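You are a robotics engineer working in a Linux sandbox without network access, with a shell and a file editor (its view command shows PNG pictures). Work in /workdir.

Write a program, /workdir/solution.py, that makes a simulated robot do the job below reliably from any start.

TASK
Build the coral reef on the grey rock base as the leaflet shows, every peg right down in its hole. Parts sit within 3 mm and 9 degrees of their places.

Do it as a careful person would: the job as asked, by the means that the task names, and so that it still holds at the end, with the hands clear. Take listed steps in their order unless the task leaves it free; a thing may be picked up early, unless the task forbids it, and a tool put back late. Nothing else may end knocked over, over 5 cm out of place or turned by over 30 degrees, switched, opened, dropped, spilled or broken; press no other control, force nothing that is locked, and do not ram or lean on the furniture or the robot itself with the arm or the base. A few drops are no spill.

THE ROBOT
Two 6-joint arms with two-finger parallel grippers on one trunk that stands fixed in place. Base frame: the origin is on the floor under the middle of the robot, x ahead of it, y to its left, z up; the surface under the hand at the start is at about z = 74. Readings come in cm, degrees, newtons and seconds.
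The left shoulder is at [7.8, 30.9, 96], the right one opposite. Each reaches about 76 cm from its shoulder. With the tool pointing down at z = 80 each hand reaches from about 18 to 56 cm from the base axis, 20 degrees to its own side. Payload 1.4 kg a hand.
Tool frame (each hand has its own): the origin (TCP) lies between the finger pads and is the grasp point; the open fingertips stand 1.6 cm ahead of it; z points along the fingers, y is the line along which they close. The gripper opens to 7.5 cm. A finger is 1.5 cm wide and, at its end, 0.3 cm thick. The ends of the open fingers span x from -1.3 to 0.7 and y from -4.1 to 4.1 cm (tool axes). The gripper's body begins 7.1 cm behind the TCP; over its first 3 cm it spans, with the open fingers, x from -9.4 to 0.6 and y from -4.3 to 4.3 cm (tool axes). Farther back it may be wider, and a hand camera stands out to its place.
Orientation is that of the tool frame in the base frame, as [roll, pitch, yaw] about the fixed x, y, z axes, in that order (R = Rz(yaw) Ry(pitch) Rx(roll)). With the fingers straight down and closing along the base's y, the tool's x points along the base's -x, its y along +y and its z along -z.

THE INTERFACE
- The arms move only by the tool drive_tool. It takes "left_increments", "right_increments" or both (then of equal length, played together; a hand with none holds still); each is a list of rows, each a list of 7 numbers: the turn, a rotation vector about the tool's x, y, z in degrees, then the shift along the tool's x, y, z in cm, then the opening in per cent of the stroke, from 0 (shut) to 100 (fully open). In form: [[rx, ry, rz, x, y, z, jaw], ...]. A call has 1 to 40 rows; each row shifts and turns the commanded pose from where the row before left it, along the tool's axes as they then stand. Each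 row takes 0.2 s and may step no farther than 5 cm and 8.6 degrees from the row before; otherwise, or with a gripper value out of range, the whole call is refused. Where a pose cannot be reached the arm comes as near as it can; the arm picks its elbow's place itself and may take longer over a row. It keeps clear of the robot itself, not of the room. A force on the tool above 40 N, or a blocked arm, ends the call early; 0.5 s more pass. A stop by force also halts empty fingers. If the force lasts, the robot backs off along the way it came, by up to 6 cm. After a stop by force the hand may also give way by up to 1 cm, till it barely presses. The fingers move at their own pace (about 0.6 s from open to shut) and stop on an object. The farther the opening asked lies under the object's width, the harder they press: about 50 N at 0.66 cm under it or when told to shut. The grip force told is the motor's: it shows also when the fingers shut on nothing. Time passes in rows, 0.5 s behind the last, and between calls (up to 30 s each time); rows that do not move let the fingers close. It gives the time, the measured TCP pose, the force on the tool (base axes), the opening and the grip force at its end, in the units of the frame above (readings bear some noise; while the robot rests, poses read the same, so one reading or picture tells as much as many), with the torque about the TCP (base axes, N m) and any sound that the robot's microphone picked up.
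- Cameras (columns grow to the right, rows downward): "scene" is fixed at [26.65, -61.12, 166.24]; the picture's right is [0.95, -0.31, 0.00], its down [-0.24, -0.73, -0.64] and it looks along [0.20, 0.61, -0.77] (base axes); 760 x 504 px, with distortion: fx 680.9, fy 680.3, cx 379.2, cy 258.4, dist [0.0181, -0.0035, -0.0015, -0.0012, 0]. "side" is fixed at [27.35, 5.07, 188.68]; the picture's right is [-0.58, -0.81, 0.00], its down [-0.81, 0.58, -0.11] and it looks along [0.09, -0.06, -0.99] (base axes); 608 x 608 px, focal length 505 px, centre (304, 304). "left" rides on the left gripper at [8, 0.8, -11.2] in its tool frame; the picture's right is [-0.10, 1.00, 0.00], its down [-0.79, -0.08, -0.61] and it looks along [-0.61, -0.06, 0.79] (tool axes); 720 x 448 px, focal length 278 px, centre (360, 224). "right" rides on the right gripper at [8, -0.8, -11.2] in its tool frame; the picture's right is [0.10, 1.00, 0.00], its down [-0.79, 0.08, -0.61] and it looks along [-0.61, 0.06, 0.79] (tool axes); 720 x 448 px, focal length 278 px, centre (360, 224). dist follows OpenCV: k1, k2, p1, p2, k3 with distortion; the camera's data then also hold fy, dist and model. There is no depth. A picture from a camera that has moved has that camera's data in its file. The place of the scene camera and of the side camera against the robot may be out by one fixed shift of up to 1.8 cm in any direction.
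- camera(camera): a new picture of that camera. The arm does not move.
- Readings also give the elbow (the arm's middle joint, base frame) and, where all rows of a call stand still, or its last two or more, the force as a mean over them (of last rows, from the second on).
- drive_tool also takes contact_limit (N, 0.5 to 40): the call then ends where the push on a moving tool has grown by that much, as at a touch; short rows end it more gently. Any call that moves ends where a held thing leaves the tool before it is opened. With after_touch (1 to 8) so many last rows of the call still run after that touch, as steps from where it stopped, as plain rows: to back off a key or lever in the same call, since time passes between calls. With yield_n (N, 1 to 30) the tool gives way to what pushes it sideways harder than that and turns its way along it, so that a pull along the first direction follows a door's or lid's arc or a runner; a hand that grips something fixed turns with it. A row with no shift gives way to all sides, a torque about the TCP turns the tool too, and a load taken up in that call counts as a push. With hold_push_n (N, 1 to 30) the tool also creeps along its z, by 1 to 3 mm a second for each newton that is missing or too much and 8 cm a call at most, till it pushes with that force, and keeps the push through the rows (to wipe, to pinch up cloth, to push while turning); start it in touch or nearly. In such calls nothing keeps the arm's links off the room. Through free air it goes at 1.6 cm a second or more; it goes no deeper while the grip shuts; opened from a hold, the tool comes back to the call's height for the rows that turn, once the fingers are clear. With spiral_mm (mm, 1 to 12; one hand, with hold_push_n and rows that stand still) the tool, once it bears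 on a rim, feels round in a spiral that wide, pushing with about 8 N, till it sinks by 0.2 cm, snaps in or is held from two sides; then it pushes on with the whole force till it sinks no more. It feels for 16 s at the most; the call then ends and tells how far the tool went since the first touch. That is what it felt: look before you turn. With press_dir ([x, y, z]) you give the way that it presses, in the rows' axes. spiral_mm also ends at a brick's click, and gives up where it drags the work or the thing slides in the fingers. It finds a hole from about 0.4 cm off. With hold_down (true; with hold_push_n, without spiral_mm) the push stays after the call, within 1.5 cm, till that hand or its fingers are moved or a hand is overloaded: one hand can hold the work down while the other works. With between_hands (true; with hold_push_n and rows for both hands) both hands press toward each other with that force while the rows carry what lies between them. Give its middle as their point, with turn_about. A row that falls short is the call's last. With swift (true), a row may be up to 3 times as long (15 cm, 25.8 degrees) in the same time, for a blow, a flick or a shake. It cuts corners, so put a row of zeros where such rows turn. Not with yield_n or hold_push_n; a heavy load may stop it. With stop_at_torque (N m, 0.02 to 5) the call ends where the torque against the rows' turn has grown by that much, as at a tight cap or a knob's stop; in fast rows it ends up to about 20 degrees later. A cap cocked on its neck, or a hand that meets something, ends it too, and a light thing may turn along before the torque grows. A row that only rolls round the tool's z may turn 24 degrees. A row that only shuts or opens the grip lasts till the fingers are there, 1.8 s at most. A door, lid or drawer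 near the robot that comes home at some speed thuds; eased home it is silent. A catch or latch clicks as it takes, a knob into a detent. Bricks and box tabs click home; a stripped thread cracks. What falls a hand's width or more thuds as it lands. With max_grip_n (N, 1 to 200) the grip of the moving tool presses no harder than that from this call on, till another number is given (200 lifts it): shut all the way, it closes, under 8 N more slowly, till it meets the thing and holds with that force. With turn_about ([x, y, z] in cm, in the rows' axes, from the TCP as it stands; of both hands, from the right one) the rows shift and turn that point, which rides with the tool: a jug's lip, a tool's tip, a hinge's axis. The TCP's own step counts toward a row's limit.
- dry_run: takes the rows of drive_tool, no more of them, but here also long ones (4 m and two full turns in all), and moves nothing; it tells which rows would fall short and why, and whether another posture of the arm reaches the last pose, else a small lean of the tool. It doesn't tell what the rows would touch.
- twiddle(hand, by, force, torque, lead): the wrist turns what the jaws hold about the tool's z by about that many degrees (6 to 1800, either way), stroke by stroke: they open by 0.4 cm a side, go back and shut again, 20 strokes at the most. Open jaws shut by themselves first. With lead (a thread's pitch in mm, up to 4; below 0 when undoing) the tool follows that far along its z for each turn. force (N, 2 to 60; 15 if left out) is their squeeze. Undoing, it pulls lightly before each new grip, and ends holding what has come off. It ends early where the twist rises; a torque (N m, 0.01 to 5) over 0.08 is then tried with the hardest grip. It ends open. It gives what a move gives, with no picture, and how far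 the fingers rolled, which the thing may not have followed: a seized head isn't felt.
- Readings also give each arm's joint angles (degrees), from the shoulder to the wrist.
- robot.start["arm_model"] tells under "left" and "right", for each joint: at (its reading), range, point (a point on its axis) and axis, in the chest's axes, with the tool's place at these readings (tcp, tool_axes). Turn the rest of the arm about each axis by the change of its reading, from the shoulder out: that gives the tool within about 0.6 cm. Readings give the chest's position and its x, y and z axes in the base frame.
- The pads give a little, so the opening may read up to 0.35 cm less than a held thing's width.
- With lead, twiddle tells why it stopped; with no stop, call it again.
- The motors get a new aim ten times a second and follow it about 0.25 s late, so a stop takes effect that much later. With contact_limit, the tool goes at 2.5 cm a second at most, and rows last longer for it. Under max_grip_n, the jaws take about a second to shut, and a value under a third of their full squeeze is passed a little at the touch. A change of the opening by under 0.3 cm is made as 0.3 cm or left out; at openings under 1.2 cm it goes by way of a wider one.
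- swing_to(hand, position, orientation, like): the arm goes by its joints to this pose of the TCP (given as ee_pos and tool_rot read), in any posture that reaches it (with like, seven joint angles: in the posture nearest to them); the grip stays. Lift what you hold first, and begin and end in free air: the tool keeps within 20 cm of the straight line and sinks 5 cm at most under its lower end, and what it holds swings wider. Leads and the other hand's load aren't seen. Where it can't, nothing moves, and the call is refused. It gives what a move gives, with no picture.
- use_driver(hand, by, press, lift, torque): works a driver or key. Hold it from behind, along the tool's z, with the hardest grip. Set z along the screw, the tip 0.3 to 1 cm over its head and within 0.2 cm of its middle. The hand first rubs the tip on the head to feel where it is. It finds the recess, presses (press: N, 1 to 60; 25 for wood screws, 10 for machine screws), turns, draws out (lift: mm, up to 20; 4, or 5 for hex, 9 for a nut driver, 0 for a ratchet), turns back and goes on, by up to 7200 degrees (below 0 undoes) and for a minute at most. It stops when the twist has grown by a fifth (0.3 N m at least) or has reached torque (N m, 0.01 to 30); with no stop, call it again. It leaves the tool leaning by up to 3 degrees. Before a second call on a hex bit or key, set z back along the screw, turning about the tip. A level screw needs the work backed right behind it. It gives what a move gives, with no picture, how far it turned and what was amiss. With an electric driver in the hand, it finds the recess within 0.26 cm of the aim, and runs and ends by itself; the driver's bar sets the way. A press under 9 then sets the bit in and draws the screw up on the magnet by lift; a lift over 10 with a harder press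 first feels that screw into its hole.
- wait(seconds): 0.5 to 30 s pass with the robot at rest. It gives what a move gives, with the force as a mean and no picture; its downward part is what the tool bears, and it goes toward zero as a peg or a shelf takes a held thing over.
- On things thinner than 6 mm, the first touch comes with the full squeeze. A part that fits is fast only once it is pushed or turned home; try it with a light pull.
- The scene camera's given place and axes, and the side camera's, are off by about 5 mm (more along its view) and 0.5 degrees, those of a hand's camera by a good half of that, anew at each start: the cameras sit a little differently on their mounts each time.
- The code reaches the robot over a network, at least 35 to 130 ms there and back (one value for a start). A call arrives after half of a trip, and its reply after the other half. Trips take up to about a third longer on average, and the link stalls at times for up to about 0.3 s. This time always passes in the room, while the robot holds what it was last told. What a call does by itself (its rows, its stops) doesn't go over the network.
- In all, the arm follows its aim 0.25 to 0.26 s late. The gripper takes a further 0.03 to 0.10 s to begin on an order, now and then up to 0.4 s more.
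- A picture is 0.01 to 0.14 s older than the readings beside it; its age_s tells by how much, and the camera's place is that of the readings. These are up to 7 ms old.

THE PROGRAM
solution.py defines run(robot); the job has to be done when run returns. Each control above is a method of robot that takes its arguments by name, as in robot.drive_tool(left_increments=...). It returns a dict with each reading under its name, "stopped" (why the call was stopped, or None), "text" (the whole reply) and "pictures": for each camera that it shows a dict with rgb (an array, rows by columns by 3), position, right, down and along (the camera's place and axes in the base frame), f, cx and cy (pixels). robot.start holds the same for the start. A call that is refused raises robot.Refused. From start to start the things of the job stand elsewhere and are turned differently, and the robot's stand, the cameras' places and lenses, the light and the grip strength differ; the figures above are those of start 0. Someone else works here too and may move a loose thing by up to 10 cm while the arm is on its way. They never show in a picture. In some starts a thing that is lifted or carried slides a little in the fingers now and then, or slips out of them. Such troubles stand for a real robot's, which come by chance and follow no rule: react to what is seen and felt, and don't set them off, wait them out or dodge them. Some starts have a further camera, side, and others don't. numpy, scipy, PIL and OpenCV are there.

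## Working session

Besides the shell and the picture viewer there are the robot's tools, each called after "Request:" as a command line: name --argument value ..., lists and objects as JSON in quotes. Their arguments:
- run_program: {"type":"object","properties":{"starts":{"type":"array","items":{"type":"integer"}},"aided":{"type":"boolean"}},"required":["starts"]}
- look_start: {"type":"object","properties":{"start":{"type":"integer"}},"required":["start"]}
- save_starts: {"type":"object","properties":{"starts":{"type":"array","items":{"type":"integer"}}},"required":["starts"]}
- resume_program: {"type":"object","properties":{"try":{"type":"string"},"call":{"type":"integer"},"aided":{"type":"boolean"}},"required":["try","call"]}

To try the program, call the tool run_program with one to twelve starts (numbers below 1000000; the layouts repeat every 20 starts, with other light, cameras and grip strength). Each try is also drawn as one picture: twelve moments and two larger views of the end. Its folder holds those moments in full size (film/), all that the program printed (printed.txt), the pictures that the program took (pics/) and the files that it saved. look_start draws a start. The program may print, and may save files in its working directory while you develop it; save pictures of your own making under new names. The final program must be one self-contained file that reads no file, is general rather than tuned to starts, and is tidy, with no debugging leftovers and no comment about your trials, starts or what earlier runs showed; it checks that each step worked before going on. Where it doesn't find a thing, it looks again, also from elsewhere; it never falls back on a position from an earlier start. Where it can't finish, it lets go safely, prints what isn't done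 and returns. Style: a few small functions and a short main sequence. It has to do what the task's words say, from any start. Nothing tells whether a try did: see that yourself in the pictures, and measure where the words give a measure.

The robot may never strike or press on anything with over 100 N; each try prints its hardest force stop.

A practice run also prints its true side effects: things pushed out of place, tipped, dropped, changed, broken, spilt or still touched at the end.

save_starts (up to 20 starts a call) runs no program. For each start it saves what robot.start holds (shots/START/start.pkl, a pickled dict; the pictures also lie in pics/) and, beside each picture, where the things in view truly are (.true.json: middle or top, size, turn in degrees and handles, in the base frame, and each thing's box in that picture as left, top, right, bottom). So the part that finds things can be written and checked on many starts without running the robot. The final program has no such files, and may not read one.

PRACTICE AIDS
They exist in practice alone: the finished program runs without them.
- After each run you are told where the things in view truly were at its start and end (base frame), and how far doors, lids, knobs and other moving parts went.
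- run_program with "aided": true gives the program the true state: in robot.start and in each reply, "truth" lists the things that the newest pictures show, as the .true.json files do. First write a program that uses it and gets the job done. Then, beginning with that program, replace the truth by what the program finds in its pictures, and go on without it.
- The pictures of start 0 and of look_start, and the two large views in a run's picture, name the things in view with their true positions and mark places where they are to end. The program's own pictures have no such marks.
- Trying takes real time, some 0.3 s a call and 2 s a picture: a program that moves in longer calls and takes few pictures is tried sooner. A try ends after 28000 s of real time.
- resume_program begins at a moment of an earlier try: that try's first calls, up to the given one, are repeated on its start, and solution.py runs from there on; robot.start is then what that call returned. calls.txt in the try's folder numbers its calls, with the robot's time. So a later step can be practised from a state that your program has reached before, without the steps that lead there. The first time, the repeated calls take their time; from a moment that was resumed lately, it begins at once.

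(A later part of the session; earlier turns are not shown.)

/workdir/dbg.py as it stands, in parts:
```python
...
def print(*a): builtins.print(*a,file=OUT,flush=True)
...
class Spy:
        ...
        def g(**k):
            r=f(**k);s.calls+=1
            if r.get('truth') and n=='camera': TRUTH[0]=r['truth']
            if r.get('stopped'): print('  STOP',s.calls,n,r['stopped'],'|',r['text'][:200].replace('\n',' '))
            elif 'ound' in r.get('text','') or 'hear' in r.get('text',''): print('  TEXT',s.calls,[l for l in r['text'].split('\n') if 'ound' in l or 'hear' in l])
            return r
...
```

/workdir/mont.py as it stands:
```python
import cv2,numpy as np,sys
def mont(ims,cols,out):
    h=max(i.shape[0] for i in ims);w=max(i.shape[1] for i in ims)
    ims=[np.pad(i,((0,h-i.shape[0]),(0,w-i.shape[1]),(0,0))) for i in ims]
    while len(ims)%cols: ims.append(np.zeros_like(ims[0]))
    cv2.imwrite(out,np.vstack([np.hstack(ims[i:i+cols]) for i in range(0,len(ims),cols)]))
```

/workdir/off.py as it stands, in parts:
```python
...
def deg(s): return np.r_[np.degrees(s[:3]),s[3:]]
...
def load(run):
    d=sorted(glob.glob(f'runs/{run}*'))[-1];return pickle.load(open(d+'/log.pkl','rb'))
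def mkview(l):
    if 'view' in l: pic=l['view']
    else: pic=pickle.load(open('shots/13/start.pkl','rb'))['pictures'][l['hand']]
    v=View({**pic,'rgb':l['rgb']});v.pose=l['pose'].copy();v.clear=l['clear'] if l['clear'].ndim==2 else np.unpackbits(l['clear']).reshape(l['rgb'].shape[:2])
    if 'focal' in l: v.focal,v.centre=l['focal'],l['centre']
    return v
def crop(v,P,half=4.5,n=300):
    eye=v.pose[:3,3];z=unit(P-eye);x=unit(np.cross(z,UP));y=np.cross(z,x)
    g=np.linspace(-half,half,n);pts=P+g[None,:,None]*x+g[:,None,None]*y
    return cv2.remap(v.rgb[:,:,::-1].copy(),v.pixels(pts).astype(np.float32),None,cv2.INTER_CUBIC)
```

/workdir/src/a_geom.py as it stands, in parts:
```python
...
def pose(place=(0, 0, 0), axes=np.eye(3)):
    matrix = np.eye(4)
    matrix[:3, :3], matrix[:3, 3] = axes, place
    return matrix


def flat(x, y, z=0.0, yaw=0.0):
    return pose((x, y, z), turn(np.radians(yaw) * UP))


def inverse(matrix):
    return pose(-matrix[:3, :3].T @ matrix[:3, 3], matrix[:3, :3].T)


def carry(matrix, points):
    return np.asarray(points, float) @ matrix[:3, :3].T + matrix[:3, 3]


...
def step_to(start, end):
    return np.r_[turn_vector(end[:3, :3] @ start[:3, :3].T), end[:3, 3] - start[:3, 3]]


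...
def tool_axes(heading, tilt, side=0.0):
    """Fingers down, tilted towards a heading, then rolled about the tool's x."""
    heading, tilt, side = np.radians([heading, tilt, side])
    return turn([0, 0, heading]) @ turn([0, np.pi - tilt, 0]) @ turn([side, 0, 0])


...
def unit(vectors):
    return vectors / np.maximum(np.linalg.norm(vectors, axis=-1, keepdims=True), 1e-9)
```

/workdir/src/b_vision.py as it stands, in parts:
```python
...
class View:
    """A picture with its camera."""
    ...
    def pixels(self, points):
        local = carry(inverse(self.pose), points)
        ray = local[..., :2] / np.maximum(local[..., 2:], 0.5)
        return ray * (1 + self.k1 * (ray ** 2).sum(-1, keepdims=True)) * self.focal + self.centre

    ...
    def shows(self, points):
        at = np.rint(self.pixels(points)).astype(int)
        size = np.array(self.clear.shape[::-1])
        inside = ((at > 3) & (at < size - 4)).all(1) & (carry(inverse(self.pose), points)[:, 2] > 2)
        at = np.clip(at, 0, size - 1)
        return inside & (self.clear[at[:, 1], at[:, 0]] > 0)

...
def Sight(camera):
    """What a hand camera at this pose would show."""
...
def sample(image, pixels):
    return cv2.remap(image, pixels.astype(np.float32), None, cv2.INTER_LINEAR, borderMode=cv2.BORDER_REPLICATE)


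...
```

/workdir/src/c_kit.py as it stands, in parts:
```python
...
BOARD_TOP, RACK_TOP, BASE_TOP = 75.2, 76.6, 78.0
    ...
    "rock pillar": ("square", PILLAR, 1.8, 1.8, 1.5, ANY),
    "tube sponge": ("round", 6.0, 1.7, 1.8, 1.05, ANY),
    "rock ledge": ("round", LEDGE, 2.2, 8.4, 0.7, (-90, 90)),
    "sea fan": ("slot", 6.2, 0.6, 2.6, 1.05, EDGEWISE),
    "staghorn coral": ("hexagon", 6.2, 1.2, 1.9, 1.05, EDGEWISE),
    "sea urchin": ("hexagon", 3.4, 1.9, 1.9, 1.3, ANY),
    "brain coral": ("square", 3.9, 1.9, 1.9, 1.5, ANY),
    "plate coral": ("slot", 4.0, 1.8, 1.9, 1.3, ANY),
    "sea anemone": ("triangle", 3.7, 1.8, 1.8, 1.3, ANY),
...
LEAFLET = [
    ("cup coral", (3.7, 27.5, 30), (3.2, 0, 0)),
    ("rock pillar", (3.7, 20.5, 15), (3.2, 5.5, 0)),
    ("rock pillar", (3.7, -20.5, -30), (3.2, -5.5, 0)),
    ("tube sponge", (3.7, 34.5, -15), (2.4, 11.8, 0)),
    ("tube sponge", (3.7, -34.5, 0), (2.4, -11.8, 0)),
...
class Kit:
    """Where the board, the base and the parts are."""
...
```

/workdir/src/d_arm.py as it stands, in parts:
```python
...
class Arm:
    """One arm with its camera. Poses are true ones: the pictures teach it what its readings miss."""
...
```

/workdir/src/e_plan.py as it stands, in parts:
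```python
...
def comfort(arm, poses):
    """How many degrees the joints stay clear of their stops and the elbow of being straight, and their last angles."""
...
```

View /workdir/v/a.png

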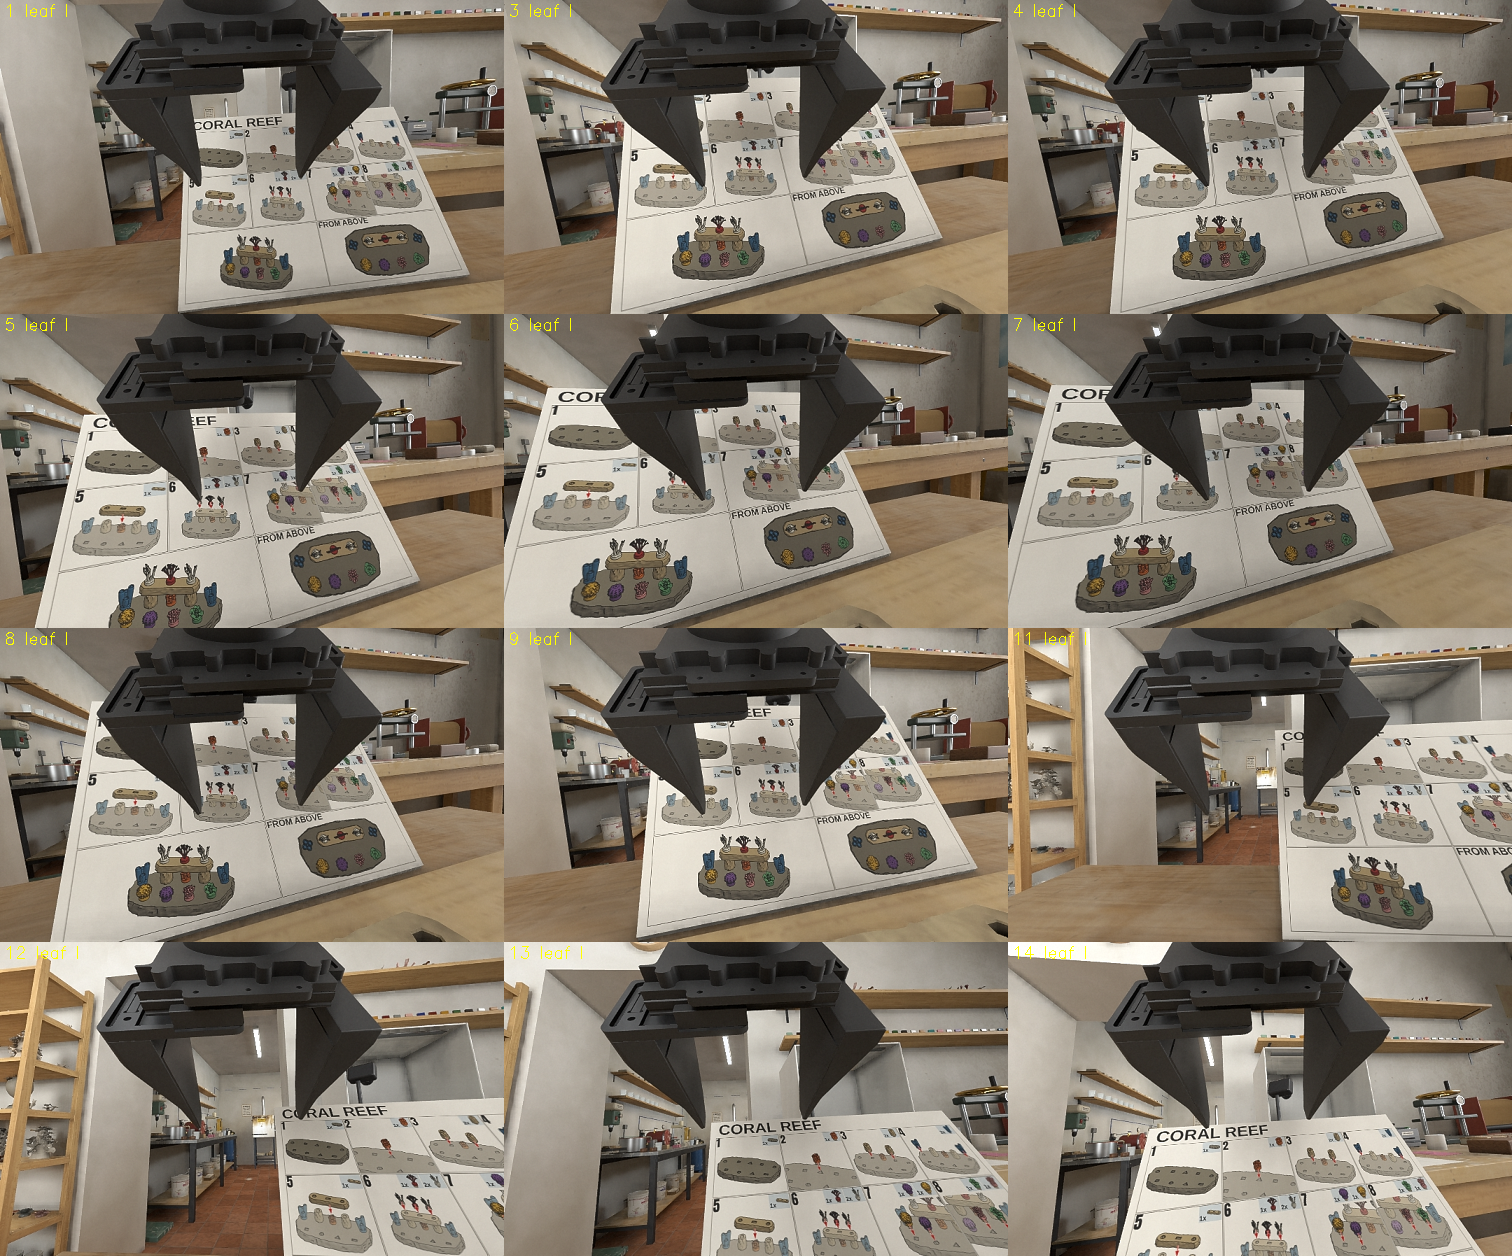

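```bash
cd /workdir && cat > t12.py <<'EOF'
exec(open('off.py').read())
L=load('010')
o=np.array([76.4,0,74.]);u=unit(np.array([91.8-76.4,0,25.2]))
def rect(v,y0,y1,s0,s1,k=50):
    ys=np.arange(y0,y1,-1/k);ss=np.arange(s1,s0,-1/k)
    P=o+ys[None,:,None]*np.array([0,1,0])+ss[:,None,None]*u
    return cv2.remap(v.rgb[:,:,::-1].copy(),v.pixels(P).astype(np.float32),None,cv2.INTER_LANCZOS4)
def stack(idx,box):
    ims=[rect(mkview(L[i]),*box) for i in idx];g=[cv2.GaussianBlur(cv2.cvtColor(i,6).astype(np.float32),(0,0),3) for i in ims];acc=[ims[0].astype(np.float32)]
    for im,gg in zip(ims[1:],g[1:]):
        H=np.eye(3,dtype=np.float32);s,_=cv2.phaseCorrelate(g[0],gg);H[:2,2]=s
        try: cc,H=cv2.findTransformECC(g[0],gg,H,cv2.MOTION_HOMOGRAPHY,(3,200,1e-6),None,5)
        except Exception as e: print('x');continue
        print(round(cc,3))
        if cc>.93: acc.append(cv2.warpPerspective(im,H,im.shape[1::-1],flags=cv2.INTER_CUBIC|cv2.WARP_INVERSE_MAP).astype(np.float32))
    m=np.mean(acc,0);m=m+1.5*(m-cv2.GaussianBlur(m,(0,0),4));return np.clip(m*1.25,0,255).astype(np.uint8)
a=stack([6,7,5,8,9,4,3],(12,-8,0.5,12));b=stack([6,7,8,9,4,3,10],(33,15,0.5,12))
mont([a,b],2,'v/a.png')
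EOF
python3 t12.py
```

```text
0.988
0.545
0.99
0.989
0.546
0.99
0.982
0.914
0.59
0.848
0.807
0.914
```

View /workdir/v/a.png

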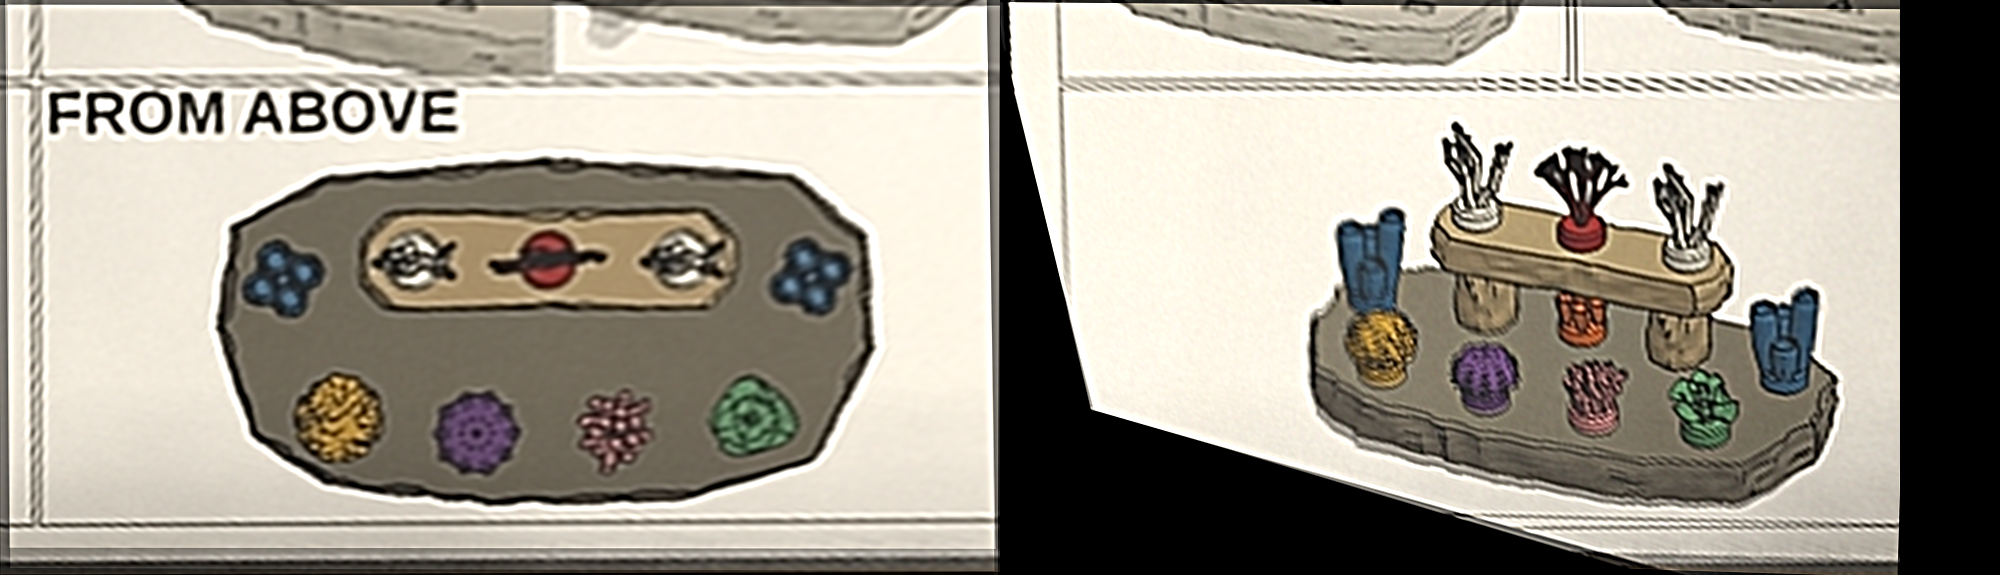

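```bash
cd /workdir && cat > t13.py <<'EOF'
exec(open('off.py').read())
L=load('009_start0');o=[]
idx=[i for i,l in enumerate(L) if l['tag'] in('obs','open','above','over')][-12:]
print([(i,L[i]['tag'],L[i]['hand']) for i in idx])
for i in idx:
    l=L[i];v=mkview(l);o.append(crop(v,carry(l['base'],(1,0,83)),17,480)[60:420])
mont(o[-9:],3,'v/a.png')
L=load('010');o=[];kit=Kit(L[0]['board'])
for i in (0,16,17,18):
    v=mkview(L[i])
    for p in kit.parts:
        S=kit.board@p.seat;P=carry(S,(0,0,p.height*.8))
        if p.kind in('tube sponge','staghorn coral','plate coral') and v.shows(P[None])[0]:
            g=np.linspace(3,-3,240);pts=carry(S,np.stack(np.broadcast_arrays(g[:,None],g[None],p.height*.8),-1))
            im=cv2.remap(v.rgb[:,:,::-1].copy(),v.pixels(pts).astype(np.float32),None,cv2.INTER_CUBIC);cv2.putText(im,f"{i} {carry(inverse(S),v.pose[:3,3]).round()}",(2,14),0,.45,(0,255,255),1);o.append(im)
mont(o,6,'v/b.png')
EOF
python3 t13.py
```

```text
[(85, 'above', 'left'), (89, 'over', 'left'), (90, 'obs', 'right'), (92, 'open', 'left'), (93, 'above', 'right'), (97, 'over', 'right'), (98, 'obs', 'left'), (100, 'open', 'right'), (101, 'above', 'right'), (105, 'over', 'right'), (106, 'obs', 'left'), (108, 'open', 'right')]
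```

View /workdir/v/a.png

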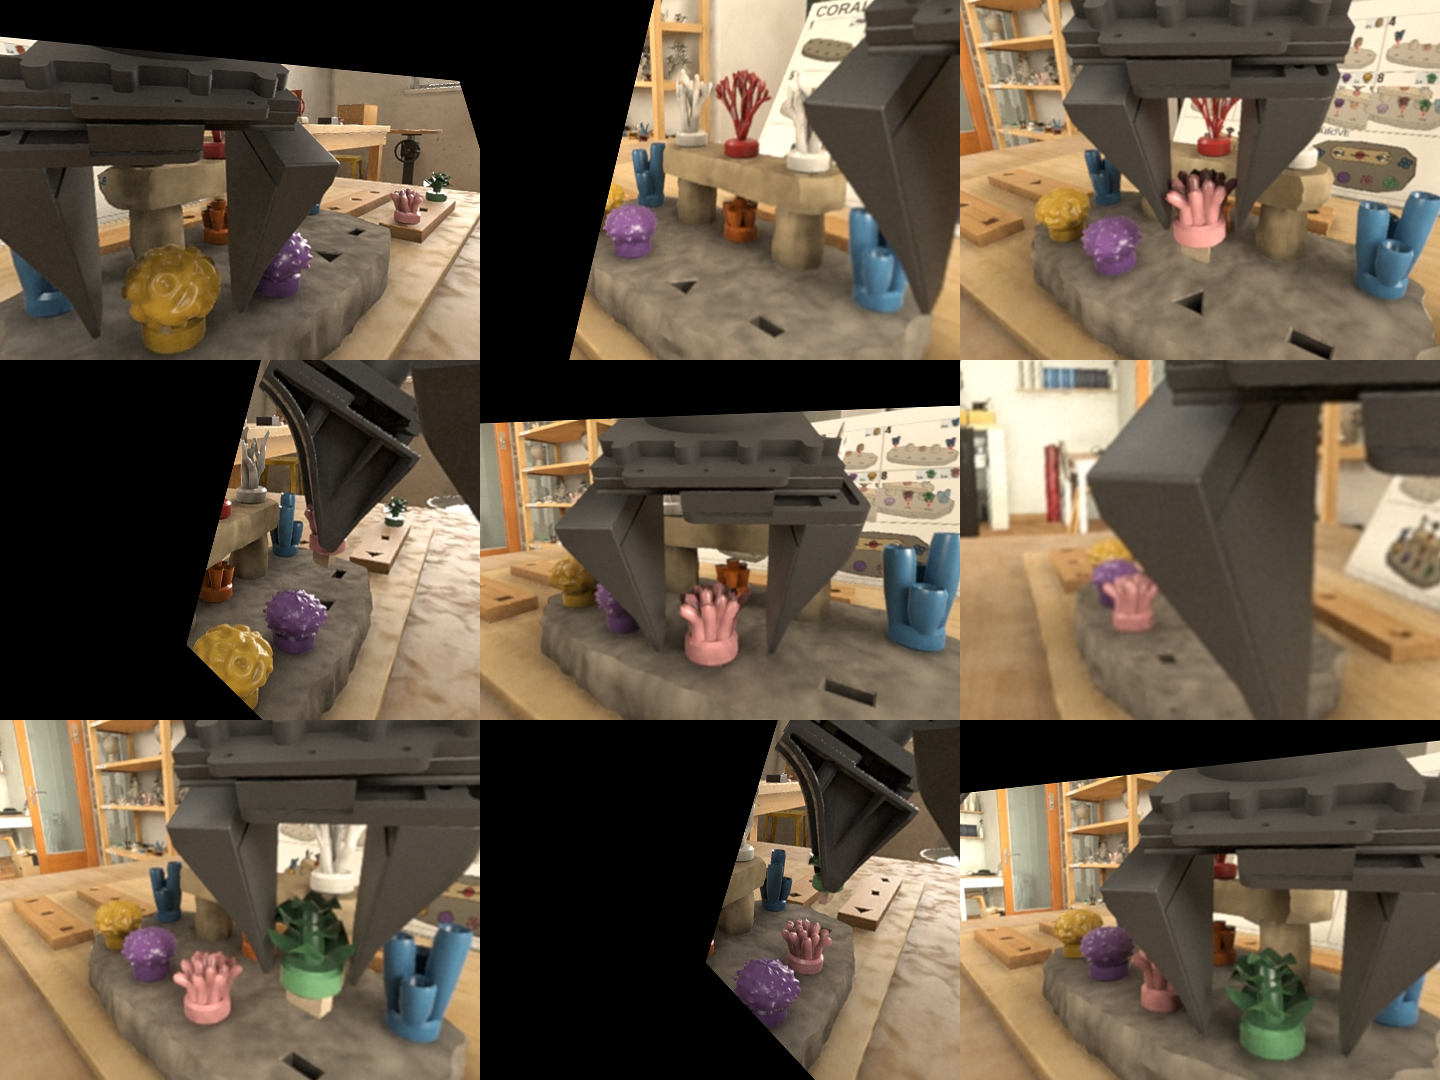

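View /workdir/v/b.png

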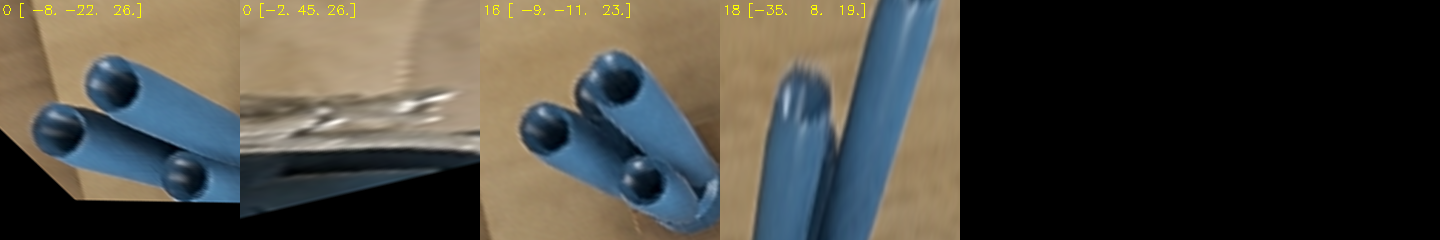

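```bash
cd /workdir && cat > t14.py <<'EOF'
exec(open('off.py').read())
import json
def dark_spots(view, height):
    """Middles of the hole-sized dark spots that a picture shows on a level over the table."""
    grid = np.stack(np.meshgrid(np.arange(25, 80, 0.2), np.arange(-45, 55, 0.2), height, indexing="ij"), -1)[:, :, 0]
    level = sample(view.log.mean(2), view.pixels(grid))
    depth = cv2.GaussianBlur(cv2.morphologyEx(level, cv2.MORPH_BLACKHAT, np.ones((11, 11))), (0, 0), 2)
    depth *= view.shows(grid.reshape(-1, 3)).reshape(depth.shape)
    peaks = (depth == cv2.dilate(depth, np.ones((11, 11)))) & (depth > 0.15)
    return grid[peaks][np.argsort(-depth[peaks])[:80]]

def find_base(view, holes):
    """The base's pose from the pattern of its holes, with the holes found and their pixels."""
    spots = dark_spots(view, BASE_TOP)
    seen, known = spots[:, :2] @ (1, 1j), holes[:, :2] @ (1, 1j)
    a, b = np.nonzero(np.triu(abs(known[:, None] - known) > 10))
    factor = (seen[:, None, None] - seen[:, None]) / (known[a] - known[b])
    first, second, pair = np.nonzero(abs(abs(factor) - 1) < 0.08)
    if not len(pair):
        return None
    laid = seen[first, None] + factor[first, second, pair, None] * (known - known[a[pair], None])
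    miss, nearest = cKDTree(spots[:, :2]).query(np.stack([laid.real, laid.imag], -1))
    best = np.minimum(miss, 0.7).sum(1).argmin()
    hit = miss[best] < 0.5
    factor, middle = np.polyfit(known[hit], seen[nearest[best, hit]], 1)
    return flat(middle.real, middle.imag, 0, np.degrees(np.angle(factor))),hit.sum(),np.minimum(miss, 0.7).sum(1).min(),abs(factor),len(spots)
from scipy.spatial import cKDTree
holes=np.array([(*g[:2],BASE_TOP) for _,_,g in LEAFLET if g[2]==0])
for s in range(20):
    d=pickle.load(open(f'shots/{s}/start.pkl','rb'));T=json.load(open(f'shots/{s}/pics/000_side.true.json'));T=T if isinstance(T,list) else T['things']
    b=[t for t in T if t['name']=='rock base'][0];row=f"{s} z{b['centre'][2]} "
    for c in ('side','scene','left','right'):
        t=time.time();r=find_base(View(d['pictures'][c]),holes)
        if r: row+=f"| {c[:2]} {r[1]} {r[2]:.1f} {r[3]:.2f} n{r[4]} {(r[0][:2,3]-b['centre'][:2]).round(1)} {np.degrees(np.arctan2(r[0][1,0],r[0][0,0]))-b['yaw']-90:.1f} "
    print(row,'%.2f'%(time.time()-t))
for s in (0,3,9,11):
    L=load(f'009_start{s}')
    for l in L[:2]:
        v=mkview(l);v.pose=l['read']@l['mount'];r=find_base(v,holes);print(r[1:],deg(step_to(l['base'],r[0])))
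EOF
python3 t14.py
```

```text
0 z76.6 | si 9 0.7 0.99 n80 [0.4 0.6] 0.6 | sc 9 0.8 0.99 n80 [ 0.7 -0.2] -0.0 | le 7 2.5 1.02 n80 [2.4 0.7] 0.9 | ri 7 2.9 1.03 n72 [3.9 0.2] -2.6  0.05
1 z76.6 | si 9 0.8 1.00 n80 [0.3 1.6] -0.0 | sc 9 0.6 0.99 n80 [0.  1.1] -0.2 | le 5 3.6 0.94 n73 [-8.1 23. ] -2.7 | ri 4 4.0 1.04 n73 [ 10.7 -27.2] -116.8  0.05
2 z76.6 | si 9 0.8 0.99 n80 [ 0.4 -0.1] -0.4 | sc 9 0.8 1.00 n80 [ 1.1 -0.6] -0.4 | le 7 3.3 0.91 n79 [-4.2  1.2] -2.5 | ri 5 3.5 1.04 n80 [ -9. -19.] -58.4  0.04
3 z76.6 | si 9 0.9 0.99 n80 [-0.9 -0.4] -0.0 | sc 8 1.2 0.98 n80 [0.2 0. ] 0.3 | le 7 2.1 1.03 n80 [ 0.7 -0.5] 0.5 | ri 7 2.7 1.01 n80 [ 3.1 -1.1] -6.1  0.04
4 z76.6 | si 9 0.7 0.99 n80 [-1.5  0.7] -0.5 | sc 9 0.6 1.00 n80 [-1.9 -0.3] 0.2 | le 7 2.9 0.96 n80 [-2. -0.] 0.3 | ri 7 2.1 0.96 n63 [-1.4 -1.7] 0.8  0.04
5 z76.6 | si 9 0.5 0.98 n80 [-0.4  0.7] 0.1 | sc 7 1.8 1.01 n80 [-0.4  0.6] 0.1 | le 5 3.7 0.93 n80 [-6.5 22.7] -11.4 | ri 9 0.4 1.02 n72 [0.4 0.3] -1.1  0.04
6 z76.6 | si 9 0.6 0.99 n80 [0.1 0.6] -0.1 | sc 9 1.0 1.00 n80 [-1.1 -1. ] -1.1 | le 7 2.2 1.03 n80 [2.1 0.7] 1.4 | ri 5 3.2 0.95 n80 [ 4.3 -9.5] -75.2  0.05
7 z76.6 | si 9 0.7 0.99 n80 [0.6 0.9] 0.2 | sc 9 0.7 0.99 n80 [-0.1  0.8] 0.7 | le 7 3.0 0.96 n80 [0.4 1.8] 4.0 | ri 8 1.9 0.93 n80 [ 0.7 -4.1] -2.9  0.06
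8 z76.6 | si 9 0.5 0.99 n80 [-0.4 -0.7] 0.1 | sc 9 0.7 1.00 n80 [-0.6 -2.2] 0.4 | le 4 3.8 0.94 n80 [ -1.1 -22.3] -140.6 | ri 4 3.7 1.04 n80 [ -6.3 -31.7] -0.9  0.05
9 z76.6 | si 9 0.7 1.00 n80 [ 0.5 -0. ] -0.2 | sc 8 1.3 1.01 n80 [2.3 0.1] 0.1 | le 7 2.5 1.07 n80 [ 1.1 -1.7] 1.8 | ri 8 2.0 0.99 n80 [ 1.6 -2.3] -6.2  0.04
10 z76.6 | si 9 0.6 0.99 n80 [-0.9  0.4] 0.3 | sc 9 0.7 0.98 n80 [-1.3  0.3] 0.3 | le 8 2.2 0.97 n79 [-4.1 -0.9] -4.0 | ri 9 1.7 0.99 n71 [ 5.5 -3.6] -4.0  0.04
11 z76.6 | si 9 0.5 0.98 n80 [0.2 1.3] 0.1 | sc 5 3.1 0.99 n80 [0.5 2.1] 0.3 | le 9 1.4 0.92 n80 [-3.6  1.2] -4.5 | ri 6 2.7 0.94 n80 [-0.3 -2. ] -1.1  0.04
12 z76.6 | si 9 0.5 0.99 n80 [ 0.6 -0. ] 0.2 | sc 9 0.8 0.99 n80 [1.  1.3] 0.2 | le 5 3.8 0.96 n63 [-8.5 -6.3] -172.9 | ri 5 3.5 1.05 n80 [0.9 3.5] 1.1  0.05
13 z76.6 | si 9 0.5 0.98 n80 [ 0. -1.] -0.1 | sc 7 2.1 0.97 n80 [0.4 0.7] -0.8 | le 5 3.6 0.98 n80 [0.3 1.9] -0.4 | ri 5 3.6 1.08 n78 [1.  3.3] 0.0  0.04
14 z76.6 | si 9 0.7 1.00 n80 [-1.3 -0.4] 0.3 | sc 9 0.9 1.00 n80 [-0.7 -0.3] 0.5 | le 7 2.5 1.03 n80 [3.2 0.6] 1.9 | ri 8 2.3 0.97 n80 [-0.7 -1.8] -2.0  0.04
15 z76.6 | si 9 0.9 0.99 n80 [-1.1 -0.3] -0.4 | sc 5 3.5 0.99 n80 [17.8 -5. ] -4.1 | le 6 3.2 0.96 n80 [0.7 2.5] -1.2 | ri 5 3.3 0.99 n80 [ -7.7 -16. ] -157.0  0.04
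16 z76.6 | si 9 0.5 0.99 n80 [-1.5  0.6] 0.2 | sc 9 0.8 1.00 n80 [0.1 1.2] 0.0 | le 4 3.6 1.08 n80 [-8.9  9.9] -179.9 | ri 5 3.6 1.07 n80 [-4.7 16.3] 179.2  0.04
17 z76.6 | si 9 0.6 1.00 n80 [-1.2  0.3] -0.2 | sc 9 0.4 0.98 n80 [-0.5  1.8] -0.1 | le 5 3.5 0.95 n80 [ -5. -17.] 64.6 | ri 7 3.0 1.10 n73 [3.4 2. ] -3.3  0.04
18 z76.6 | si 9 0.7 1.00 n80 [-1.3 -0.7] -0.3 | sc 4 3.7 1.06 n80 [17.   1.7] 179.9 | le 7 2.2 0.97 n80 [-1.5  0.5] -0.0 | ri 4 3.7 1.06 n80 [-9.6 -9.3] -171.4  0.04
19 z76.6 | si 9 0.6 0.99 n80 [-0.8 -0.2] 0.0 | sc 7 2.3 1.00 n80 [-1.2 -0.8] -1.3 | le 7 2.5 0.97 n80 [-0.7  1.7] -2.6 | ri 5 3.7 1.09 n80 [2.  2.8] 0.3  0.05
(np.int64(7), np.float64(2.943031049329261), np.float64(1.0786654176976374), 65) [ 0.    0.   -2.49  1.02  1.74  0.  ]
(np.int64(9), np.float64(1.913299462917826), np.float64(1.0553469232487438), 52) [ 0.    0.    1.07  1.38 -1.3   0.  ]
(np.int64(7), np.float64(2.4171934169364064), np.float64(0.9931132382753821), 80) [ 0.    0.   -2.93  0.05 -0.78  0.  ]
(np.int64(9), np.float64(1.4039517632501402), np.float64(1.0320332114456332), 56) [ 0.    0.   -0.22  0.23 -0.68  0.  ]
(np.int64(5), np.float64(3.8208195173882844), np.float64(1.0175525065282651), 80) [  0.     0.   172.8   -0.24  -1.69   0.  ]
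(np.int64(8), np.float64(1.7479700175217243), np.float64(1.0243406678740894), 59) [ 0.    0.    0.48 -0.17 -0.66  0.  ]
(np.int64(9), np.float64(1.201817831951523), np.float64(0.972332736967271), 80) [ 0.    0.   -2.31  0.66 -0.95  0.  ]
(np.int64(8), np.float64(2.0359133512269665), np.float64(0.9308527612944287), 69) [ 0.    0.   -3.52 -0.76  1.51  0.  ]
```

```bash
cd /workdir && cat > t15.py <<'EOF'
exec(open('off.py').read())
st=pickle.load(open('shots/13/start.pkl','rb'))
rb=types.SimpleNamespace(start=st)
holes=np.array([(*g[:2],BASE_TOP) for _,_,g in LEAFLET if g[2]==0])
for hand in('left','right'):
    arm=Arm(rb,hand);kit=Kit(flat(51.5,15,0,0));R=[]
    for x,y,z,h,t in product((-6,-3,0,3),(0,4,8,12),(92,96,100),(0,10,20,30),(0,10,20)):
        T=kit.base@pose((x,y*arm.side,z),tool_axes(-h*arm.side,t))
        v=Sight(T@arm.mount);P=carry(kit.base,holes);px=v.pixels(P)
        m=min(px[:,1].min(),215-px[:,1].max(),px[:,0].min(),720-px[:,0].max())
        if m>25:
            c=comfort(arm,[T])[0]
            if c>8:R.append((unit(v.pose[:3,3]-P)[:,2].min(),m,c,x,y,z,h,t))
    for r in sorted(R)[::-1][:8]:print(hand,np.round(r,2))
EOF
python3 t15.py
```

```text
left [ 0.81 53.62  8.05 -3.    0.   96.    0.   10.  ]
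left [ 0.8  33.72  8.44 -3.    0.   96.   10.   10.  ]
left [  0.79  30.23  20.35  -6.     0.   100.     0.    20.  ]
left [ 0.78 52.16 14.43 -6.    0.   96.    0.   10.  ]
left [ 0.77 58.74 11.38 -3.    4.   96.    0.   10.  ]
left [ 0.77 41.13 14.86 -6.    0.   96.   10.   10.  ]
left [ 0.77 53.28 18.64 -3.    0.   92.    0.   10.  ]
left [ 0.76 32.32 15.02 -6.    0.   96.   20.   10.  ]
right [ 0.57 47.98 12.94 -6.   12.   92.    0.   20.  ]
right [ 0.55 25.68 17.03 -6.   12.   92.   10.   20.  ]
```

```bash
cd /workdir && cat > t14.py <<'EOF'
exec(open('off.py').read())
import json
from scipy.spatial import cKDTree
def dark_spots(view, height):
    grid = np.stack(np.meshgrid(np.arange(25, 80, 0.2), np.arange(-45, 55, 0.2), height, indexing="ij"), -1)[:, :, 0]
    level = sample(view.log.mean(2), view.pixels(grid))
    depth = cv2.GaussianBlur(cv2.morphologyEx(level, cv2.MORPH_BLACKHAT, np.ones((11, 11))), (0, 0), 2)
    depth *= view.shows(grid.reshape(-1, 3)).reshape(depth.shape)
    peaks = (depth == cv2.dilate(depth, np.ones((11, 11)))) & (depth > 0.15)
    return grid[peaks][np.argsort(-depth[peaks])],np.sort(depth[peaks])[::-1]
holes=np.array([(*g[:2],BASE_TOP) for _,_,g in LEAFLET if g[2]==0])
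for s in range(20):
    d=pickle.load(open(f'shots/{s}/start.pkl','rb'));T=json.load(open(f'shots/{s}/pics/000_side.true.json'));T=T if isinstance(T,list) else T['things']
    b=[t for t in T if t['name']=='rock base'][0];row=f"{s} ";B=flat(*b['centre'][:2],0,b['yaw']+90)
    for c in ('side','scene'):
        P,D=dark_spots(View(d['pictures'][c]),78);dist=cdist(carry(B,holes),P);i=dist.argmin(1);row+=f"{D[i]*(dist.min(1)<2.6)} rank {i.max()} n>.3 {(D>.3).sum()}|"
    print(row)
for s in (0,1,3,4,6,9,11,12):
    L=load(f'009_start{s}');row=''
    for l in L[:2]:
        v=mkview(l);P,D=dark_spots(v,78);dist=cdist(carry(l['base'],holes),P);i=dist.argmin(1);row+=f"{D[i]*(dist.min(1)<.6)} rank {i.max()} n>.3 {(D>.3).sum()}|"
    print(row)
EOF
python3 t14.py
```

```text
0 [1.17 1.25 1.36 1.31 1.35 1.17 1.27 1.05 1.17] rank 13 n>.3 52|[0.71 0.74 0.74 0.71 0.76 0.75 0.77 0.61 0.79] rank 18 n>.3 43|
1 [1.03 1.21 1.22 1.15 0.23 1.21 1.16 1.09 1.01] rank 66 n>.3 50|[0.69 0.78 0.77 0.82 0.69 0.87 0.85 0.72 0.8 ] rank 14 n>.3 47|
2 [0.84 0.94 1.   1.   0.9  1.   1.01 0.88 0.82] rank 13 n>.3 57|[0.73 0.74 0.84 0.7  0.75 0.76 0.76 0.68 0.83] rank 14 n>.3 36|
3 [0.98 1.13 1.24 1.23 1.28 1.2  1.31 1.07 1.03] rank 12 n>.3 63|[0.64 0.76 0.72 0.78 0.69 0.82 0.17 0.66 0.75] rank 109 n>.3 53|
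4 [0.84 0.99 1.05 1.04 1.18 0.85 1.06 0.92 0.7 ] rank 15 n>.3 42|[0.59 0.63 0.69 0.61 0.66 0.68 0.6  0.6  0.68] rank 17 n>.3 48|
5 [1.1  1.32 1.18 1.2  1.09 1.22 1.21 1.09 1.08] rank 12 n>.3 56|[0.64 0.72 0.77 0.77 0.66 0.   0.   0.68 0.63] rank 75 n>.3 43|
6 [1.04 1.21 1.29 1.24 1.21 1.32 1.25 1.11 1.11] rank 14 n>.3 64|[0.73 0.8  0.84 0.68 0.88 0.89 0.81 0.63 0.83] rank 20 n>.3 55|
7 [1.15 1.25 1.31 1.19 1.2  1.31 1.42 1.14 1.02] rank 13 n>.3 52|[0.82 0.97 0.92 0.76 0.94 0.9  0.94 0.84 0.89] rank 17 n>.3 73|
8 [0.98 1.05 1.08 1.01 1.04 1.07 1.1  0.99 0.88] rank 12 n>.3 45|[0.58 0.65 0.71 0.59 0.62 0.71 0.65 0.61 0.69] rank 16 n>.3 39|
9 [1.15 1.35 1.3  1.27 1.34 1.41 1.29 1.23 1.12] rank 15 n>.3 92|[1.19 1.35 1.32 0.16 0.16 1.46 0.   1.26 1.16] rank 142 n>.3 70|
10 [1.11 1.37 1.34 1.25 1.33 1.38 1.36 1.29 1.06] rank 13 n>.3 56|[0.48 0.59 0.74 0.58 0.62 0.6  0.75 0.5  0.62] rank 20 n>.3 35|
11 [0.86 1.06 1.16 1.09 1.01 1.12 1.04 0.95 0.95] rank 12 n>.3 53|[0.83 1.   1.09 0.   0.96 0.   0.   0.45 0.95] rank 28 n>.3 52|
12 [1.   1.14 1.05 1.18 1.12 1.3  1.23 0.99 1.  ] rank 12 n>.3 87|[1.11 1.24 1.23 1.14 1.17 1.17 1.16 1.06 1.1 ] rank 15 n>.3 70|
13 [0.95 1.16 1.26 1.17 1.27 1.26 1.26 1.15 1.04] rank 16 n>.3 71|[0.8  0.27 0.94 0.95 0.87 0.   0.   0.48 0.86] rank 61 n>.3 55|
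14 [0.96 1.12 1.1  1.09 1.15 1.25 1.14 1.1  1.03] rank 12 n>.3 55|[0.56 0.67 0.69 0.53 0.66 0.65 0.67 0.61 0.77] rank 21 n>.3 42|
15 [0.94 1.14 1.09 1.05 1.07 1.06 1.17 0.93 0.84] rank 16 n>.3 78|[0.   0.86 0.   0.81 0.89 0.75 0.9  0.   0.51] rank 56 n>.3 51|
16 [1.   1.07 1.27 1.17 1.03 1.26 1.11 1.01 1.  ] rank 12 n>.3 72|[0.71 0.9  0.84 0.82 0.87 0.92 0.89 0.79 0.94] rank 17 n>.3 65|
17 [1.2  1.48 1.48 1.49 1.47 1.41 1.42 1.26 1.27] rank 14 n>.3 85|[1.08 1.07 1.11 1.03 0.24 1.17 1.02 0.91 1.05] rank 86 n>.3 72|
18 [1.06 1.22 1.27 1.28 1.22 1.3  1.26 1.14 1.06] rank 13 n>.3 85|[0.95 0.   1.11 0.22 0.31 0.   0.28 0.   0.3 ] rank 118 n>.3 74|
19 [1.14 1.3  1.22 1.27 1.21 1.25 1.33 1.08 1.06] rank 13 n>.3 80|[0.87 0.93 0.96 0.92 1.   0.48 0.91 0.   0.  ] rank 121 n>.3 65|
[0.41 0.38 0.47 0.35 0.59 0.48 0.4  0.51 0.67] rank 21 n>.3 26|[0.84 0.99 0.97 0.89 0.84 0.95 1.02 0.84 0.91] rank 12 n>.3 42|
[0.71 0.53 0.68 0.52 0.8  0.65 0.46 0.62 0.78] rank 24 n>.3 51|[0.9  1.09 1.02 1.02 0.89 1.   1.1  0.9  1.01] rank 13 n>.3 43|
[0.55 0.59 0.7  0.54 0.63 0.63 0.6  0.63 0.66] rank 21 n>.3 40|[0.69 0.93 0.85 0.82 0.79 0.85 1.01 0.74 0.78] rank 15 n>.3 49|
[0.52 0.5  0.65 0.43 0.73 0.62 0.57 0.6  0.71] rank 18 n>.3 26|[0.8  0.98 1.   0.89 0.85 0.96 0.   0.85 0.89] rank 30 n>.3 47|
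[0.46 0.48 0.55 0.26 0.65 0.56 0.38 0.44 0.78] rank 54 n>.3 44|[1.   1.17 1.11 1.13 1.   1.24 1.27 1.04 1.13] rank 11 n>.3 48|
[0.49 0.35 0.56 0.33 0.56 0.48 0.39 0.54 0.66] rank 29 n>.3 42|[1.04 1.16 1.16 1.12 1.08 1.12 0.   1.01 1.18] rank 56 n>.3 35|
[0.58 0.48 0.62 0.36 0.68 0.56 0.49 0.59 0.74] rank 40 n>.3 51|[0.89 0.97 1.04 0.89 1.   1.   0.   0.84 0.92] rank 39 n>.3 49|
[0.42 0.48 0.52 0.31 0.58 0.48 0.42 0.45 0.59] rank 30 n>.3 31|[0.83 1.05 0.97 1.03 0.86 1.09 1.12 0.96 1.  ] rank 11 n>.3 28|
```

```bash
cd /workdir && for d in runs/009_*; do grep -h "^staghorn" $d/out.txt | tail -1 | cut -c1-90; done; grep -A9 "^staghorn" runs/009_start9/out.txt | tail -11 | cut -c1-220; for k in "cup coral" "rock pillar" "tube sponge" "rock ledge" "sea fan" "staghorn" "sea urchin" "brain" "sea anem" "plate"; do echo $k: $(grep -h -A8 "^$k" runs/009_*/out.txt | grep -E "^ +lift " | sed -E 's/.* w ([0-9.]+) .*/\1/' | sort -n | uniq -c | awk '{printf "%s(%s) ",$2,$1}'); done
```

```text
staghorn coral right [75.   45.    0.    0.85  0.   25.4   2.  ] t 459.8 call 342
staghorn coral right [75.   45.    0.    0.85  0.   31.05  2.  ] t 444.8 call 346
staghorn coral right [75.   45.    0.    0.85  0.   28.22  2.  ] t 432.7 call 336
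staghorn coral right [75.   45.    0.    0.85  0.   17.24  2.  ] t 437.9 call 337
staghorn coral right [75.   45.    0.    0.85  0.   21.46  2.  ] t 430.1 call 338
staghorn coral right [75.   45.    0.    0.85  0.   18.2   2.  ] t 437.3 call 338
staghorn coral left [-75.    45.     0.     0.34   0.     4.15   1.7 ] t 424.6 call 341
staghorn coral right [75.   45.    0.    0.85  0.   18.44  2.  ] t 424.7 call 338
staghorn coral right [75.   40.    0.    0.84  0.   19.77  1.98] t 454.1 call 341
staghorn coral right [75.   45.    0.    0.85  0.   24.9   2.  ] t 421.1 call 340
staghorn coral left [-75.    45.     0.     0.34   0.    20.86   1.67] t 433.0 call 334
staghorn coral right [75.   45.    0.    0.85  0.   18.55  2.  ] t 430.2 call 339
--
staghorn coral right [75.   45.    0.    0.85  0.   18.55  2.  ] t 430.2 call 339
   look 69 above r True 94 0.66 innov [ 0.8  -0.42 -0.4   0.21 -0.01  0.43] 
   look 70 pre r True 76 0.81 innov [ 0.32  0.02 -0.07  0.03  0.1   0.05] 
   at 349 F [-0.8, -0.4, 0.1] w 4.48 aim-read [ 0.07  0.16 -0.14] off [-0.1   0.34 -0.18 -0.1  -0.02 -0.15]
   look 71 shut r True 65 0.72 innov [ 0.02 -0.08  0.15 -0.01  0.12  0.  ] 
   shut 354 F [-3.5, 0.4, -1.0] w 4.12 aim-read [-0.03  0.11  0.25] off [-0.21 -0.08  0.23  0.06  0.06 -0.28]
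  STOP 359 drive_tool stopped in row 3 (right hand): the held thing left the tool; the commanded pose is now the measured one | time: 463.3 left_ee_pos: [33.44, 41.59, 97.81] left_tool_rot: [-177.5, 10.0, -179.0] left_fo
   lift 359 F [1.0, 0.7, 1.9] w 0.0 aim-read [0. 0. 0.] off [ 2.69 -0.13 -0.11  0.07  0.41  6.25]
   look 72 lift r True 115 0.57 innov [ 0.22  0.14 -0.12 -0.02  0.02  0.05] true-est [-0.05 -0.21 -6.22] yaw -1.6 tilt 3 (est 2.8)
   look 73 over r True 105 0.81 innov [-0.43 -0.21 -0.06 -0.02 -0.04 -0.01] true-est [ 0.31 11.94 -4.27] yaw -0.3 tilt 0 (est 0.8)
cup coral: 2.57(1) 2.61(1) 2.62(7) 2.63(2) 2.64(1)
rock pillar: 3.39(1) 3.4(8) 3.41(1) 3.42(1) 3.43(1) 3.49(1) 3.5(8) 3.51(3)
tube sponge: 2.48(1) 2.5(1) 2.51(2) 2.52(3) 2.53(2) 2.55(2) 2.56(1) 3.1(2) 3.12(2) 3.13(1) 3.14(2) 3.15(5)
rock ledge: 4.48(3) 4.51(1) 4.52(2) 4.54(1) 4.55(1) 4.56(3) 4.58(1) 4.6(1) 4.61(1) 4.62(1) 4.64(1) 4.66(1) 4.69(2) 4.7(2) 4.72(1) 4.74(1) 4.8(1)
sea fan: 2.42(2) 2.44(2) 2.47(2) 2.48(4) 2.49(2)
staghorn: 0.0(1) 2.42(3) 2.43(1) 2.44(6) 2.45(1) 2.46(1) 2.47(2) 2.48(6) 2.49(3)
sea urchin: 0.0(1) 3.73(1) 3.74(9) 3.76(1)
brain: 3.8(5) 3.81(4) 3.82(3)
sea anem: 3.28(1) 3.31(3) 3.32(2) 3.33(6)
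plate: 3.31(2) 3.32(2) 3.33(5) 3.34(2) 3.37(1)
```

```bash
cd /workdir && cat > t16.py <<'EOF'
exec(open('off.py').read())
import sys
L=load(sys.argv[1]);parts=Kit(np.eye(4)).parts;o=[];o2=[]
for i,l in enumerate(L):
    if l['tag']=='over':
        at=l['tool']@l['held'];p=parts[l['part']];P=carry(at@p.pegs[-1],(0,0,.6))
        if l['part'] in(2,4,8):continue
        o.append(crop(mkview(l),P,3.2,300));o2.append(crop(mkview(L[i+1]),P,3.2,300))
mont(o[:5]+o2[:5]+o[5:]+o2[5:],5,'v/a.png')
EOF
python3 t16.py 009_start4
```

```text
(no output)
```

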